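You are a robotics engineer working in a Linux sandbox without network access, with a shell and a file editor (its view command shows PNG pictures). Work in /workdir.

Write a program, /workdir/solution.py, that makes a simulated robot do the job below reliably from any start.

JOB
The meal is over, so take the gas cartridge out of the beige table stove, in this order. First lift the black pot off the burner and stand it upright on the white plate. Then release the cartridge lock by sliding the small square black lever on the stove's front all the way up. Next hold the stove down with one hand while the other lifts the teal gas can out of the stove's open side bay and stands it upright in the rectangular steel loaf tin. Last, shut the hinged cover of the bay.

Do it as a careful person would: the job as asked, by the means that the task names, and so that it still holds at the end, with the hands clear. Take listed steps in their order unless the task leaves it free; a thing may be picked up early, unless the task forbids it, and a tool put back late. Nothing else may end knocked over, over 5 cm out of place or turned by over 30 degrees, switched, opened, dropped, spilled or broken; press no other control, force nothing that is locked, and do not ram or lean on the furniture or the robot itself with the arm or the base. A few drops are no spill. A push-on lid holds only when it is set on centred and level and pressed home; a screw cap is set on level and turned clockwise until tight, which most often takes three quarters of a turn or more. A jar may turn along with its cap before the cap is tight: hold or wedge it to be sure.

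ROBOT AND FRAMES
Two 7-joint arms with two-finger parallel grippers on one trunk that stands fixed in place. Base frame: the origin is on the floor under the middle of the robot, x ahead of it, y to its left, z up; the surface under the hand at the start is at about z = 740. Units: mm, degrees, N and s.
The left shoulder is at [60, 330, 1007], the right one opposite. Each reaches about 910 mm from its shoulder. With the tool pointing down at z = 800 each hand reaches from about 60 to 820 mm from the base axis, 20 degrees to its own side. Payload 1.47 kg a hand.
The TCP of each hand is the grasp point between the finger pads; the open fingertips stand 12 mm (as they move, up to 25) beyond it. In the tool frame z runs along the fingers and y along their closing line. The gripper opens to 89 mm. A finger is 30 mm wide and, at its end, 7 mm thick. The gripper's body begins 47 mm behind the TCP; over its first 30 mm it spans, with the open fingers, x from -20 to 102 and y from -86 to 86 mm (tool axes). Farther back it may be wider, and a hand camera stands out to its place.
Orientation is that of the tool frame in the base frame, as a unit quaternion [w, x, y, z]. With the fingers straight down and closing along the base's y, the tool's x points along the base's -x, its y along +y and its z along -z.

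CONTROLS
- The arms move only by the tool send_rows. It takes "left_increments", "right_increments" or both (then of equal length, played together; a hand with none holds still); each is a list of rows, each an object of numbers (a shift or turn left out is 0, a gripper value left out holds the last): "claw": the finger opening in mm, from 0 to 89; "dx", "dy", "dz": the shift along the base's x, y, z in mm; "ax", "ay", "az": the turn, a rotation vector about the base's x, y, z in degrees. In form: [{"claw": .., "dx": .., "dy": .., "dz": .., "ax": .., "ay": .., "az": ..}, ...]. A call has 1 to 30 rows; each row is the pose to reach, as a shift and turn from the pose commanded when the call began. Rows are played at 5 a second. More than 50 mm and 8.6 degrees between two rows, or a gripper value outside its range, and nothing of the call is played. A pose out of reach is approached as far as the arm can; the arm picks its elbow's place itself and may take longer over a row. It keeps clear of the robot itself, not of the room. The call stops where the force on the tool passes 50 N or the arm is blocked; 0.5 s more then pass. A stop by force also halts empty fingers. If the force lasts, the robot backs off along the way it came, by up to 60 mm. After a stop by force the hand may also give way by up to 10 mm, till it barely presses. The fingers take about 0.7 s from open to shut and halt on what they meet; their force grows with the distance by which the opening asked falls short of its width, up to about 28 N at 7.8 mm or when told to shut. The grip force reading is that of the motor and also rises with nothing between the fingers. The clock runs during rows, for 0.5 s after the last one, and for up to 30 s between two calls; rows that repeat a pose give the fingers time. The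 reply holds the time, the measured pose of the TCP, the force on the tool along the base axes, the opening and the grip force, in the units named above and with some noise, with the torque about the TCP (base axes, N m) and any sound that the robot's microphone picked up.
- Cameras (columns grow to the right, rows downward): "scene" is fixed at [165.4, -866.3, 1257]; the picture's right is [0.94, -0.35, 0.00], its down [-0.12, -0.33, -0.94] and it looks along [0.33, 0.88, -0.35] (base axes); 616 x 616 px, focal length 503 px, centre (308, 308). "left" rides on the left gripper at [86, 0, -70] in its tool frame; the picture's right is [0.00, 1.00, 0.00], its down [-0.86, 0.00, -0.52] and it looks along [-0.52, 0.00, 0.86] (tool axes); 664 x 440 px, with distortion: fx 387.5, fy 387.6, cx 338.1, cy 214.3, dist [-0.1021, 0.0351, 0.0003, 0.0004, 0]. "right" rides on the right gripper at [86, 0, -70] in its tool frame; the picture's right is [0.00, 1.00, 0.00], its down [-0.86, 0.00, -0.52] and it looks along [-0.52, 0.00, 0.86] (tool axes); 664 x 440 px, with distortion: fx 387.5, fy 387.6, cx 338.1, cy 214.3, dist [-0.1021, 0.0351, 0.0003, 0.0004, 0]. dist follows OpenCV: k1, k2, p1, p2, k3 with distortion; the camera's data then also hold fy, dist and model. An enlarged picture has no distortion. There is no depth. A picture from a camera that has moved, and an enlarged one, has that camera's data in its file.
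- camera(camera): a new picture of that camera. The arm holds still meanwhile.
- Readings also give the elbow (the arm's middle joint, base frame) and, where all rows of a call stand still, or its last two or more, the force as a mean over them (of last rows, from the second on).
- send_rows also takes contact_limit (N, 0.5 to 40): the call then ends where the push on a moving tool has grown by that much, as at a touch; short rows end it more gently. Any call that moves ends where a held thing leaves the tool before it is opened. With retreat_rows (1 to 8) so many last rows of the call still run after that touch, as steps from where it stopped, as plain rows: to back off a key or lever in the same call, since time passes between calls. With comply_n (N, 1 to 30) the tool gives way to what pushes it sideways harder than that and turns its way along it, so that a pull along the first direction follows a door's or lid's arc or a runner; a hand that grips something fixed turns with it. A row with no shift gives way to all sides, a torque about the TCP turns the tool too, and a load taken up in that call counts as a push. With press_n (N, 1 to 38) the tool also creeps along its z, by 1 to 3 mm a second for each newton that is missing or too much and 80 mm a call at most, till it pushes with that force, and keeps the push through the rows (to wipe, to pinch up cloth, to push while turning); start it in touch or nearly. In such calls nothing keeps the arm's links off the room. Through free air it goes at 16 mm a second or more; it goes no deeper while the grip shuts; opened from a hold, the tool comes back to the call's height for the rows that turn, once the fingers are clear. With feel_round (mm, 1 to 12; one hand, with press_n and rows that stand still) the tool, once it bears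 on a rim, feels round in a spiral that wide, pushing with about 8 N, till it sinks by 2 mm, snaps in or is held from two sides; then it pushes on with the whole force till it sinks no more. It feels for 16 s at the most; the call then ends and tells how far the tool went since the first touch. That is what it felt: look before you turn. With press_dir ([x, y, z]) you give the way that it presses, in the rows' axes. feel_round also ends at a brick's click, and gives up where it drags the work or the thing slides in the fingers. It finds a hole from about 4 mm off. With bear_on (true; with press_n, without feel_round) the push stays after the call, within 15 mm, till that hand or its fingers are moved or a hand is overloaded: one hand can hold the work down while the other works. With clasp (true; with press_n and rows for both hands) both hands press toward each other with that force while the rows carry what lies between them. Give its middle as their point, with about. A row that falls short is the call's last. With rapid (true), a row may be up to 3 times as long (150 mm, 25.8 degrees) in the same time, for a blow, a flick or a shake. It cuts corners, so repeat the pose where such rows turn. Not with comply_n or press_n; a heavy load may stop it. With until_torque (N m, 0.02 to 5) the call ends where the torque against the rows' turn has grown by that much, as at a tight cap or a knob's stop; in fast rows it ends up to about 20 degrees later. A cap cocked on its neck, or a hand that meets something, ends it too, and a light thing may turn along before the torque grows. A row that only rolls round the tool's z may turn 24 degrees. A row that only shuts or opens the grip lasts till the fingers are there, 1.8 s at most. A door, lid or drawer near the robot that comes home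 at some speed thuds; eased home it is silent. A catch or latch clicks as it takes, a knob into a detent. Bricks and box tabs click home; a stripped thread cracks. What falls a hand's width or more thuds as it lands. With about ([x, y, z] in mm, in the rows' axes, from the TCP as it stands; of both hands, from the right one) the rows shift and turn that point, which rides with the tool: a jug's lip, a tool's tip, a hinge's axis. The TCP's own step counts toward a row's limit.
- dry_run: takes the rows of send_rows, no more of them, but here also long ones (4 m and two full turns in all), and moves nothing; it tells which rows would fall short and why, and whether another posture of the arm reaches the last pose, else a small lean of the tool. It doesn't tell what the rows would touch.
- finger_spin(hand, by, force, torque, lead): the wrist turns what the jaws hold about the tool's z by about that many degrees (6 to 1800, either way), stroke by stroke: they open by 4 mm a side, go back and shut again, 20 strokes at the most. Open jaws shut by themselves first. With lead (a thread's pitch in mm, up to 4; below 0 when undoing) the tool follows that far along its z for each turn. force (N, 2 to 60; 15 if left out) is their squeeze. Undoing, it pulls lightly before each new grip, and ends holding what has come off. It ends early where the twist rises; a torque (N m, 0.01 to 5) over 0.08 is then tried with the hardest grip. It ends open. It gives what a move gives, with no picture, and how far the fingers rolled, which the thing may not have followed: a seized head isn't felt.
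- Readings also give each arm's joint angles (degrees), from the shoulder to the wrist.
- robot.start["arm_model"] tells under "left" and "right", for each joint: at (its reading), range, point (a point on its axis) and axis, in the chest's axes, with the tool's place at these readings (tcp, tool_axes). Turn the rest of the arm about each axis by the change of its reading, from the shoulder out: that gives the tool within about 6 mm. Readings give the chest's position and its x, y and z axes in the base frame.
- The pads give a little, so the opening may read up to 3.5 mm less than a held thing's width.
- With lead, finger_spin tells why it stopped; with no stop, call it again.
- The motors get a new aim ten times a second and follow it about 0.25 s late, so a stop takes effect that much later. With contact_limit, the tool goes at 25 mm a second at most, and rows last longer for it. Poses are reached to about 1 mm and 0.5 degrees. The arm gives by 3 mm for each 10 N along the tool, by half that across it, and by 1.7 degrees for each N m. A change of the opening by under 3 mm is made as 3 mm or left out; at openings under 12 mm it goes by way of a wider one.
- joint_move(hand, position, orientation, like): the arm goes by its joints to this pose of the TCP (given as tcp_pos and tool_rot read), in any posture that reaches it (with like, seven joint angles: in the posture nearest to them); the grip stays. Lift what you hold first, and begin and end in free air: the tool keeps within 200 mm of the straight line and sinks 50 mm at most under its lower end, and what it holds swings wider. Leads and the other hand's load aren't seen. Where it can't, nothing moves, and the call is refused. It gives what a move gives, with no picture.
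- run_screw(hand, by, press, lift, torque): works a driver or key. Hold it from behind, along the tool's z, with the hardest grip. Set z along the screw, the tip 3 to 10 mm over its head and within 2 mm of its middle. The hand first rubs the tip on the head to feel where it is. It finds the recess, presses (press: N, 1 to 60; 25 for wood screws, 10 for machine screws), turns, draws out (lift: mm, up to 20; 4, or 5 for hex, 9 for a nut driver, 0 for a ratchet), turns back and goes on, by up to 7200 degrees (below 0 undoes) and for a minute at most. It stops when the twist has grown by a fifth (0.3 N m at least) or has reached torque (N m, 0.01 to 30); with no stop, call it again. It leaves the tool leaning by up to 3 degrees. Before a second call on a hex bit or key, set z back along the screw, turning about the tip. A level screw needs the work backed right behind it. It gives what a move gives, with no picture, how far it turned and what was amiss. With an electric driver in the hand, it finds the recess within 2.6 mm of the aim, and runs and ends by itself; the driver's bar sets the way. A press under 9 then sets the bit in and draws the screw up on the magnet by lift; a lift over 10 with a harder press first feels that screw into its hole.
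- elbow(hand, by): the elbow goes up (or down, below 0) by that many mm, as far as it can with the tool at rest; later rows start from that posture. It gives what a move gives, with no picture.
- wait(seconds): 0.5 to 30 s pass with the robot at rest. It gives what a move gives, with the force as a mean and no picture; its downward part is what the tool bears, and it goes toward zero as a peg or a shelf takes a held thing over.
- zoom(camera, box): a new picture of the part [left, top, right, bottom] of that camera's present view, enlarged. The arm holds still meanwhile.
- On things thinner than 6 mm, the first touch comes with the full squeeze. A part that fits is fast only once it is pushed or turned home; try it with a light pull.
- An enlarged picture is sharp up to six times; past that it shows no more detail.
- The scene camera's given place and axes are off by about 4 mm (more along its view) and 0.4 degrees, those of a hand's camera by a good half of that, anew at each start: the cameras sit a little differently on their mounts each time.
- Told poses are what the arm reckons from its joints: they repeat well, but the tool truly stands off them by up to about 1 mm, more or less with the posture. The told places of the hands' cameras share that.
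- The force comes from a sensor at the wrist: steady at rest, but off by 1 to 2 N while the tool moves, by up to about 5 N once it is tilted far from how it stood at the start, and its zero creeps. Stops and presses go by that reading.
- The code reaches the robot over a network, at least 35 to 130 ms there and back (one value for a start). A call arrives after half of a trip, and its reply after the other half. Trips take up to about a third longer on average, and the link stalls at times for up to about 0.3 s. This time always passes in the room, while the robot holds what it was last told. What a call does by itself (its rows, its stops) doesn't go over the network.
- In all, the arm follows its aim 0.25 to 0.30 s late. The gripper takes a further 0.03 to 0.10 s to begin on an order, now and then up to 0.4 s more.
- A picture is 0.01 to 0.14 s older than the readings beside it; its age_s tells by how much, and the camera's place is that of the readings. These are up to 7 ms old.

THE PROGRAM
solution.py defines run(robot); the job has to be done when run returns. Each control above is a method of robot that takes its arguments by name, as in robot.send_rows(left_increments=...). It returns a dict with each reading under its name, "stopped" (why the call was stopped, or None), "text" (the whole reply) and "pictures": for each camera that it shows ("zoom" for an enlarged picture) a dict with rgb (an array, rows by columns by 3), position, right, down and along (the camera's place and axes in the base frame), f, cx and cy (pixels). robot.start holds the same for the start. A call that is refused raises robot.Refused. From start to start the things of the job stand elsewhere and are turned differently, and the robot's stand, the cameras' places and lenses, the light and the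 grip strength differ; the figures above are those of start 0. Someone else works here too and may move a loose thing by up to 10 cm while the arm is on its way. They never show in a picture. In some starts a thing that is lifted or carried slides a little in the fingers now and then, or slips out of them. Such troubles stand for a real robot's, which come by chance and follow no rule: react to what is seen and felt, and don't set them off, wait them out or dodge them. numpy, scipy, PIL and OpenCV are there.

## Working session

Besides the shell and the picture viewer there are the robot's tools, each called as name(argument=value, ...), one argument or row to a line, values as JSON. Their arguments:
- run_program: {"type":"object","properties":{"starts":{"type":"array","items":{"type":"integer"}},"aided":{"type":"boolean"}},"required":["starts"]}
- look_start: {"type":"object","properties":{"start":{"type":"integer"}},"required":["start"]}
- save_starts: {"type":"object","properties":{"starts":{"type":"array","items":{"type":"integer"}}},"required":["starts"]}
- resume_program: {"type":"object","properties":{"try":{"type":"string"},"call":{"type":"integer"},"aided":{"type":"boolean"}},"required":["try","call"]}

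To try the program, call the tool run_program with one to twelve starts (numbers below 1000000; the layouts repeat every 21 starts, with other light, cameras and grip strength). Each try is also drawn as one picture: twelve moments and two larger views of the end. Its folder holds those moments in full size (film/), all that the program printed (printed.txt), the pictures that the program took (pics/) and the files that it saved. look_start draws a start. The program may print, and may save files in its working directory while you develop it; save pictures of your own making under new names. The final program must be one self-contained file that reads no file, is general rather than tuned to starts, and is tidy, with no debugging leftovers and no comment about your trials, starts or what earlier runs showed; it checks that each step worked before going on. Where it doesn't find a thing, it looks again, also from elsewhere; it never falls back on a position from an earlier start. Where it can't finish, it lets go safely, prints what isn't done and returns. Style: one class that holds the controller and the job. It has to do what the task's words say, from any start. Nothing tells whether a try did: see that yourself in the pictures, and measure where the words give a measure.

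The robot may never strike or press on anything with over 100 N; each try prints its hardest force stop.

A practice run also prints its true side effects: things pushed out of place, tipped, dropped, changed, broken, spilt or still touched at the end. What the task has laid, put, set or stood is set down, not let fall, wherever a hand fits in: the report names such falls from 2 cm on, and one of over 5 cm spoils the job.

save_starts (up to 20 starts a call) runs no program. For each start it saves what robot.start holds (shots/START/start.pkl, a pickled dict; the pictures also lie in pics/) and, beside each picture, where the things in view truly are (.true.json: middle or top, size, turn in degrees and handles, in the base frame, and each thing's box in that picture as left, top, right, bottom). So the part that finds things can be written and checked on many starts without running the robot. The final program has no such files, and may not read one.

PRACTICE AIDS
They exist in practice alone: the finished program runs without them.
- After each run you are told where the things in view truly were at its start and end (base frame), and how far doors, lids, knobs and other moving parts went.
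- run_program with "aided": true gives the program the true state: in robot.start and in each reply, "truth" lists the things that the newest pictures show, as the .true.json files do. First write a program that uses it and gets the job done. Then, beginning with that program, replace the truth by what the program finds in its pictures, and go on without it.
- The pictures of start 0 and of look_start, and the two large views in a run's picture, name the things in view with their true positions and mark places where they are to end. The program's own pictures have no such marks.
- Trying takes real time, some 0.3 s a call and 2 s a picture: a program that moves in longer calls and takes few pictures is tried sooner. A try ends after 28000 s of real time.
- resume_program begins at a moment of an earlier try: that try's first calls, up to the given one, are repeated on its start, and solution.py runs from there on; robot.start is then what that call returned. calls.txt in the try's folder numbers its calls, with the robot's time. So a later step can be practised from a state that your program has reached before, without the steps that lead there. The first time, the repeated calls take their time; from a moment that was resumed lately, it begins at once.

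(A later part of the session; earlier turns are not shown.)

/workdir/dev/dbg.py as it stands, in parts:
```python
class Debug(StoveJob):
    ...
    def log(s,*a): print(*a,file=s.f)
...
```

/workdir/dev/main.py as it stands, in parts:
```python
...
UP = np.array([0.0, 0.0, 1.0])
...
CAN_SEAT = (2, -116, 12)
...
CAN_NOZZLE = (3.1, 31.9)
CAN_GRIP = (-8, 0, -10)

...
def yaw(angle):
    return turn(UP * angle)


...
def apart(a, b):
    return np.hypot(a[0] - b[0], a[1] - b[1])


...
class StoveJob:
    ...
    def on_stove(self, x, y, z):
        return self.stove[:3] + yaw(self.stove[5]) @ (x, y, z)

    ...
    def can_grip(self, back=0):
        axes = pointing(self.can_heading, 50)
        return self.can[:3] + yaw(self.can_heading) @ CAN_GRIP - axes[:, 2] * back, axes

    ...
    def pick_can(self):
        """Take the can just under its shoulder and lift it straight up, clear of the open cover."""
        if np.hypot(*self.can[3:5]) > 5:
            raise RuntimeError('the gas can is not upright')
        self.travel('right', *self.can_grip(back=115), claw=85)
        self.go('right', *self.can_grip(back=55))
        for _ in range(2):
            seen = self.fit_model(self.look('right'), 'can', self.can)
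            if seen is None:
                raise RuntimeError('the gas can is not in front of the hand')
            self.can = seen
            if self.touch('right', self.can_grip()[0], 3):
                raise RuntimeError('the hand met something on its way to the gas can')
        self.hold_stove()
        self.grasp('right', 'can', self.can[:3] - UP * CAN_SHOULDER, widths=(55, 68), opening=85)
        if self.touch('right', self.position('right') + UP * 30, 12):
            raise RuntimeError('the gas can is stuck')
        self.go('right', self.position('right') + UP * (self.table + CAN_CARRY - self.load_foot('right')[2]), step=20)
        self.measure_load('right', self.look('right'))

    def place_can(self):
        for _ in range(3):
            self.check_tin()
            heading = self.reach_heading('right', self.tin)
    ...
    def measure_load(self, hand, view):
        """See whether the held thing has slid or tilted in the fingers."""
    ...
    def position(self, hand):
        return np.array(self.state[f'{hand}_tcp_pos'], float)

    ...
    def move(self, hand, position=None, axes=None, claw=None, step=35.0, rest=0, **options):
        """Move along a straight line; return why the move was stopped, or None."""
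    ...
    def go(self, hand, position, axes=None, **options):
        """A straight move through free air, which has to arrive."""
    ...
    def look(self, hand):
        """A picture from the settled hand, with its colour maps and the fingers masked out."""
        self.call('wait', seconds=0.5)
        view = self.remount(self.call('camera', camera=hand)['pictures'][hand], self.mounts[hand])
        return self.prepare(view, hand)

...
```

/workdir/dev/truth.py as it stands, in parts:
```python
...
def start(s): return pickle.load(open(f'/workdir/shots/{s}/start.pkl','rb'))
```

View /workdir/dev/m.png

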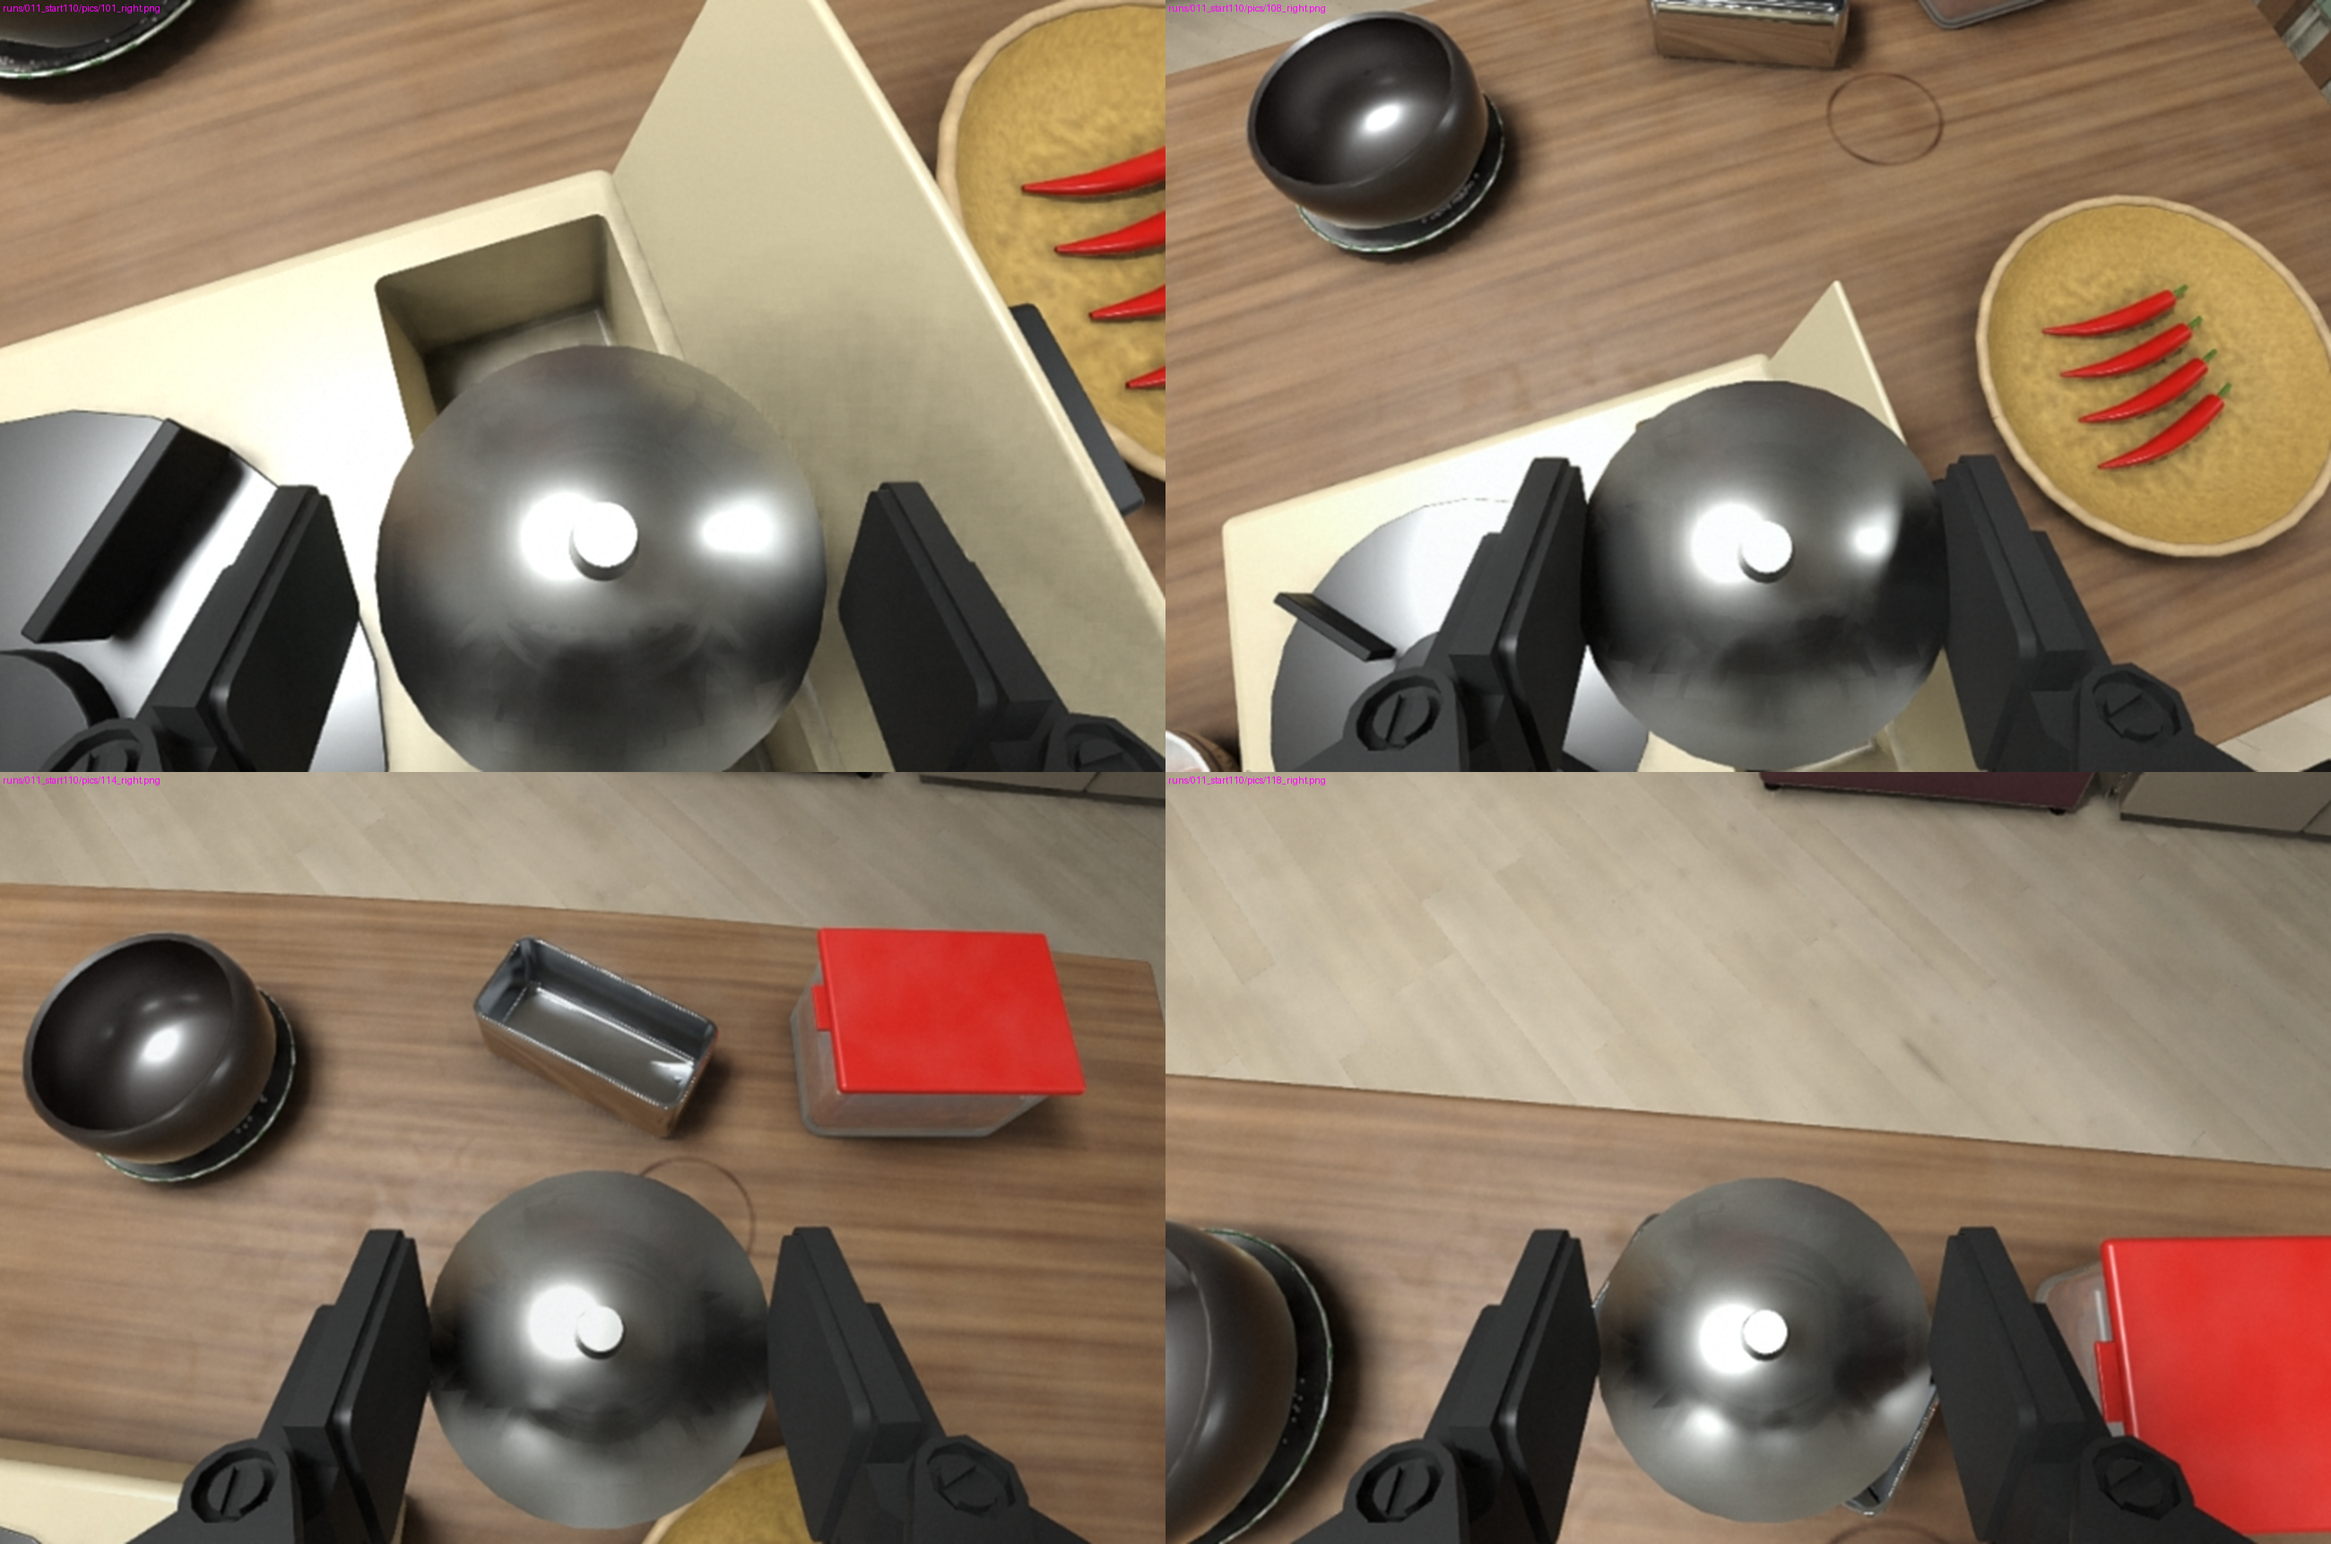

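```bash
cd /workdir; cat > solution.py <<'E'
import numpy as np
from scipy.spatial.transform import Rotation as R
def run(robot):
    st=dict(robot.start)
    def pos(): return np.array(st['right_tcp_pos'])
    def rot(): return R.from_quat(np.roll(st['right_tool_rot'],-1))
    p0=pos(); r0=rot()
    def mv(p,r=None,claw=None,rest=0,**k):
        d=p-pos(); s=np.zeros(3) if r is None else (r*rot().inv()).as_rotvec(degrees=True)
        n=int(max(1,np.linalg.norm(d)/20,np.linalg.norm(s)/5))+1
        rows=[dict(zip(('dx','dy','dz','ax','ay','az'),(np.r_[d,s]*i/n).tolist())) for i in list(range(1,n+1))+[n]*rest]
        if claw is not None: rows[0]['claw']=claw
        st.update(robot.send_rows(right_increments=rows,**k))
        print((pos()-p0).round(1),st['right_ft_force'],st['right_moment'],st['right_width'],(st['stopped'] or '')[:40])
    print(p0)
    side=r0.as_matrix()[:,1]
    for w,dt in ((80,0),(80,-5),(80,5)):
        print('open',w,'tilt',50+dt)
        r=R.from_rotvec(side*dt,degrees=True)*r0
        print(r.as_matrix()[:,2].round(2))
        mv(p0,r,claw=w,rest=2)
        mv(p0-[0,0,40],contact_limit=1.5)
        robot.camera(camera='right'); robot.zoom(camera='scene',box=[230,260,400,430])
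        mv(p0)
    mv(p0,r0)
    for h in (30,35,40,45,50):
        mv(p0+[0,0,h],claw=80,rest=1); mv(p0+[0,0,h],claw=0,rest=3); mv(p0+[0,0,h],claw=80,rest=3)
E
```

```text
(no output)
```

resume_program(
  try="011_start110",
  call=84,
)

```text
start 110: the program ran to its end; ended at 154 s after 31 calls; force stops 0; side effects: butane stove is still touched; picture: runs/012_start110/film.png
truly, at the start (base frame, mm): earthenware pot middle [400.0, 45.0, 887.0], turned 90.0 degrees; lunch plate middle [796.0, 51.0, 751.0], turned 32.0 degrees; gas can lock lever middle [258.0, -47.0, 774.0], slid to 25.0 (shut 0.0, open 25.0); table gas stove middle [400.0, 0.0, 794.0], turned -90.0 degrees; butane can middle [402.0, -117.0, 844.0], turned 90.0 degrees; steel loaf tin middle [842.0, -254.0, 770.0], turned -24.0 degrees; gas can cover middle [403.0, -178.0, 870.0], turned to 110.0 degrees (shut 0.0, open 110.0); gas can claw middle [344.0, -104.0, 818.0], slid to 50.0 (shut 0.0, open 50.0); rice bowl middle [380.0, 250.0, 768.0], turned 90.0 degrees; table gas stove knob knob middle [259.0, -115.0, 783.0], turned to 0.0 degrees (shut 0.0, open 150.0); spoon middle [399.0, 350.0, 743.0], turned 8.0 degrees; chopstick middle [400.0, 390.0, 741.0], turned 8.0 degrees; chopstick middle [400.0, 406.0, 741.0], turned 8.0 degrees
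truly, at the end (base frame, mm): earthenware pot middle [795.0, 49.0, 787.0], turned 109.0 degrees; lunch plate middle [795.0, 51.0, 751.0], turned 32.0 degrees; gas can lock lever middle [258.0, -48.0, 799.0], slid to 0.1 (shut 0.0, open 25.0); table gas stove middle [400.0, 0.0, 794.0], turned -90.0 degrees; butane can middle [400.0, -116.0, 844.0], turned 90.0 degrees; steel loaf tin middle [842.0, -254.0, 770.0], turned -24.0 degrees; gas can cover middle [403.0, -178.0, 870.0], turned to 110.0 degrees (shut 0.0, open 110.0); rice bowl middle [380.0, 250.0, 768.0], turned 90.0 degrees; table gas stove knob knob middle [259.0, -116.0, 783.0], turned to 0.0 degrees (shut 0.0, open 150.0); spoon middle [399.0, 350.0, 743.0], turned 8.0 degrees; chopstick middle [400.0, 390.0, 741.0], turned 8.0 degrees; chopstick middle [400.0, 406.0, 741.0], turned 8.0 degrees; chilli middle [409.0, -411.0, 752.0], turned 102.0 degrees; bamboo basket middle [455.0, -420.0, 758.0], turned 90.0 degrees; chilli middle [440.0, -413.0, 752.0], turned 98.0 degrees; chilli middle [470.0, -415.0, 752.0], turned 94.0 degrees
truly, parts that move: gas can lock lever slides from 0 (shut) to 25 (open) mm: 25 at the start, 0 to 25 on the way, 0.1 at the end; gas can cover turns from 0 (shut) to 110 (open) degrees: 110 at the start, 110 to 110 on the way, 110 at the end; gas can claw slides from 0 (shut) to 50 (open) mm: 50 at the start, 0 to 50 on the way, 0.1 at the end; table gas stove knob knob turns from 0 (shut) to 150 (open) degrees: 0 at the start, 0 to 0 on the way, 0 at the end
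[ 393.8 -114.9  903.4]
open 80 tilt 50
[ 0.73 -0.24 -0.64]
[-0.1 -0.3  0.3] [-0.6, -0.4, 0.3] [0.04, -0.02, 0.06] 79.9 
[ -0.1  -0.7 -10. ] [-1.0, 0.0, 0.0] [-0.01, -0.08, 0.04] 79.9 stopped in row 2 (right hand): the force
[-0.3  0.7 -0.5] [-0.6, -0.5, -0.1] [0.03, -0.08, 0.07] 79.9 
open 80 tilt 45
[ 0.67 -0.22 -0.71]
[ 0.3 -0.5  0.6] [-0.3, -0.3, -0.1] [0.01, -0.05, 0.03] 79.9 
[-0.3 -0.3 -7.8] [-1.4, -0.5, 0.3] [0.01, -0.17, 0.03] 79.9 stopped in row 2 (right hand): the force
[ 0.6  0.3 -0.1] [-0.7, 0.0, -0.3] [-0.02, -0.11, 0.02] 79.9 
open 80 tilt 55
[ 0.78 -0.25 -0.57]
[-0.1 -0.3 -0.5] [-0.8, -0.5, -0.2] [0.03, -0.11, 0.08] 79.9 
[ -0.4   0.2 -13. ] [-0.8, -0.2, -0.1] [0.01, -0.08, 0.05] 79.9 stopped in row 2 (right hand): the force
[ 0.1 -0.6 -0.4] [-0.2, -0.1, -0.4] [-0.01, -0.06, 0.01] 79.9 
[0.1 0.6 0.2] [-0.6, -0.2, -0.3] [-0.01, -0.1, 0.04] 79.9 
[ 0.2 -0.5 30.2] [-0.6, -0.2, -0.3] [0.0, -0.1, 0.04] 79.9 
[-0.1  0.2 30.4] [-0.9, 0.1, 2.7] [-0.07, -0.03, 0.05] 61.6 
[ 0.3 -0.1 29.9] [-0.7, -0.1, -0.1] [-0.01, -0.09, 0.03] 79.9 
[-0.1  0.  34.5] [-1.0, -0.1, -0.2] [-0.01, -0.12, 0.05] 79.9 
[ 0.5  0.4 35.1] [-1.2, 0.8, -0.3] [-0.01, -0.05, 0.0] 61.2 
[-0.5 -0.3 35.3] [-0.7, -0.2, -0.3] [0.0, -0.1, 0.04] 79.9 
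[ 0.1  0.  40.1] [-0.4, 0.1, 0.1] [-0.02, -0.04, 0.0] 79.9 
[ 0.5  0.6 40.5] [-1.0, 0.6, 2.5] [-0.03, -0.03, 0.03] 61.2 
[-1.  -0.9 39.6] [-0.4, -0.5, -0.2] [0.03, -0.07, 0.06] 79.6 
[ 0.4  0.5 45. ] [-0.6, -0.2, -0.1] [0.0, -0.07, 0.04] 79.9 
[-0.2 -0.4 44.7] [-0.5, 0.5, -0.3] [0.08, -0.16, 0.07] 61.2 
[ 0.6  0.3 45.1] [-0.6, 0.0, 0.0] [-0.02, -0.06, 0.01] 79.6 
[ 0.   0.2 49.8] [-0.4, -0.2, -0.4] [-0.01, -0.07, 0.04] 79.6 
[-0.5  0.4 49.9] [0.2, 0.3, -0.4] [0.01, -0.14, 0.05] 60.8 
[ 0.1 -0.4 50. ] [-0.3, 0.0, -0.6] [-0.04, -0.1, 0.01] 79.6
```

```bash
cd /workdir; cp dev/main.py dev/main_011.py; python3 - <<'E'
p='dev/main.py'; s=open(p).read()
s=s.replace("CAN_GRIP = (-8, 0, -10)","CAN_GRIP = (-9, 0, -15)")
old="""        self.measure_load('right', self.look('right'))

    def place_can(self):"""
new="""        self.measure_load('right', self.look('right'))
        if self.position('right')[2] - self.can_grip()[0][2] > 30:
            raise RuntimeError('the gas can has slid too far down in the fingers')

    def place_can(self):"""
assert s.count(old)==1
s=s.replace(old,new)
open(p,'w').write(s)
E
cp dev/main.py solution.py; python3 -c "import ast;ast.parse(open('solution.py').read())"; cat runs/011_start100/pics/000_left.json | head -c 400; echo; for s in 100 101 102 103 104 105 106 107 108 109 110 111; do python3 -c "import json;print($s,json.load(open('runs/011_start$s/pics/000_left.json'))['position'])"; done
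```

```text
{"position": [351.3, 152.6, 1106.3], "right": [0.0003, 1.0, 0.001], "down": [0.8564, -0.0008, 0.5163], "along": [0.5163, 0.0007, -0.8564], "f": 387.5, "cx": 338.1, "cy": 214.3, "fy": 387.6, "dist": [-0.1021, 0.0351, 0.0003, 0.0004, 0], "model": "radial", "age_s": 0.03}
100 [351.3, 152.6, 1106.3]
101 [323.1, 217.3, 1105.9]
102 [275.2, 151.7, 1187.3]
103 [292.3, 102.0, 1159.9]
104 [301.9, 57.0, 1161.8]
105 [280.1, 139.7, 1158.5]
106 [256.6, 191.5, 1178.1]
107 [289.1, 114.0, 1181.8]
108 [297.3, 81.7, 1197.6]
109 [335.4, 192.9, 1150.7]
110 [369.4, 84.3, 1113.6]
111 [341.6, 178.4, 1148.7]
```

```bash
cd /workdir; cat > dev/faults.py <<'E'


CASES={100:[351.3,152.6],101:[323.1,217.3],102:[275.2,151.7],103:[292.3,102.0],104:[301.9,57.0],105:[280.1,139.7],106:[256.6,191.5],107:[289.1,114.0],108:[297.3,81.7],109:[335.4,192.9],110:[369.4,84.3],111:[341.6,178.4]}
class Faults(Debug):
    def __init__(s,robot):
        super().__init__(robot); p=robot.start['pictures']['left']['position']
        s.case=min(CASES,key=lambda k:apart(CASES[k],p)); s.done=set(); s.watch=0
    def once(s,case,tag=''):
        if s.case==case and tag not in s.done:
            s.done.add(tag); s.log('## FAULT',case,tag); return True
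    def drop(s,hand,w):
        s.go(hand,s.position(hand)+UP*14)
        s.robot.send_rows(**{hand+'_increments':[{'claw':w}]*3})
        s.robot.send_rows(**{hand+'_increments':[{'dz':45},{'dz':70}]})
        s.move(hand,claw=0,rest=3)
    def survey(s,n):
        super().survey(n)
        if s.once(101): s.plate+=(70,-60,0,0,0,0)
        if s.once(106): s.tin+=(80,50,0,0,0,25)
    def lift_pot(s):
        if s.once(100): s.drop('left',25)
        if s.once(102): s.plate+=(-60,70,0,0,0,0)
        if s.once(103): s.plate+=(18,-18,0,0,0,0)
        super().lift_pot()
    def watch_pot(s):
        r=super().watch_pot(); s.watch+=1
        if s.watch==2 and s.once(104): s.plate+=(0,40,0,0,0,0)
        if s.once(111): raise RuntimeError('injected')
        return r
    def grasp(s,hand,*a,**k):
        super().grasp(hand,*a,**k)
        if hand=='right' and s.once(105): s.drop('right',80)
    def find_tin(s):
        super().find_tin()
        if s.once(107): s.tin+=(-60,-70,0,0,0,-20)
        if s.once(110,'stove'): s.stove+=(60,50,0,0,0,8); s.can[:2]=s.on_stove(*CAN_SEAT)[:2]
    def check_tin(s):
        super().check_tin()
        if s.once(108): s.tin[:3]+=yaw(s.tin[5])@(-95,0,0)
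        if s.once(109): s.tin[:3]+=yaw(s.tin[5])@(30,0,0)
    def pick_can(s):
        super().pick_can()
        if s.once(110): raise RuntimeError('injected')
    def release_lock(s,n):
        if s.once(111,'lever'): raise RuntimeError('injected')
        super().release_lock(n)


def run(robot):
    np.set_printoptions(suppress=True,linewidth=200)
    Faults(robot).run()
E
cat dev/main.py dev/dbg.py dev/faults.py > solution.py; python3 -c "import ast;ast.parse(open('solution.py').read())"
```

```text
(no output)
```

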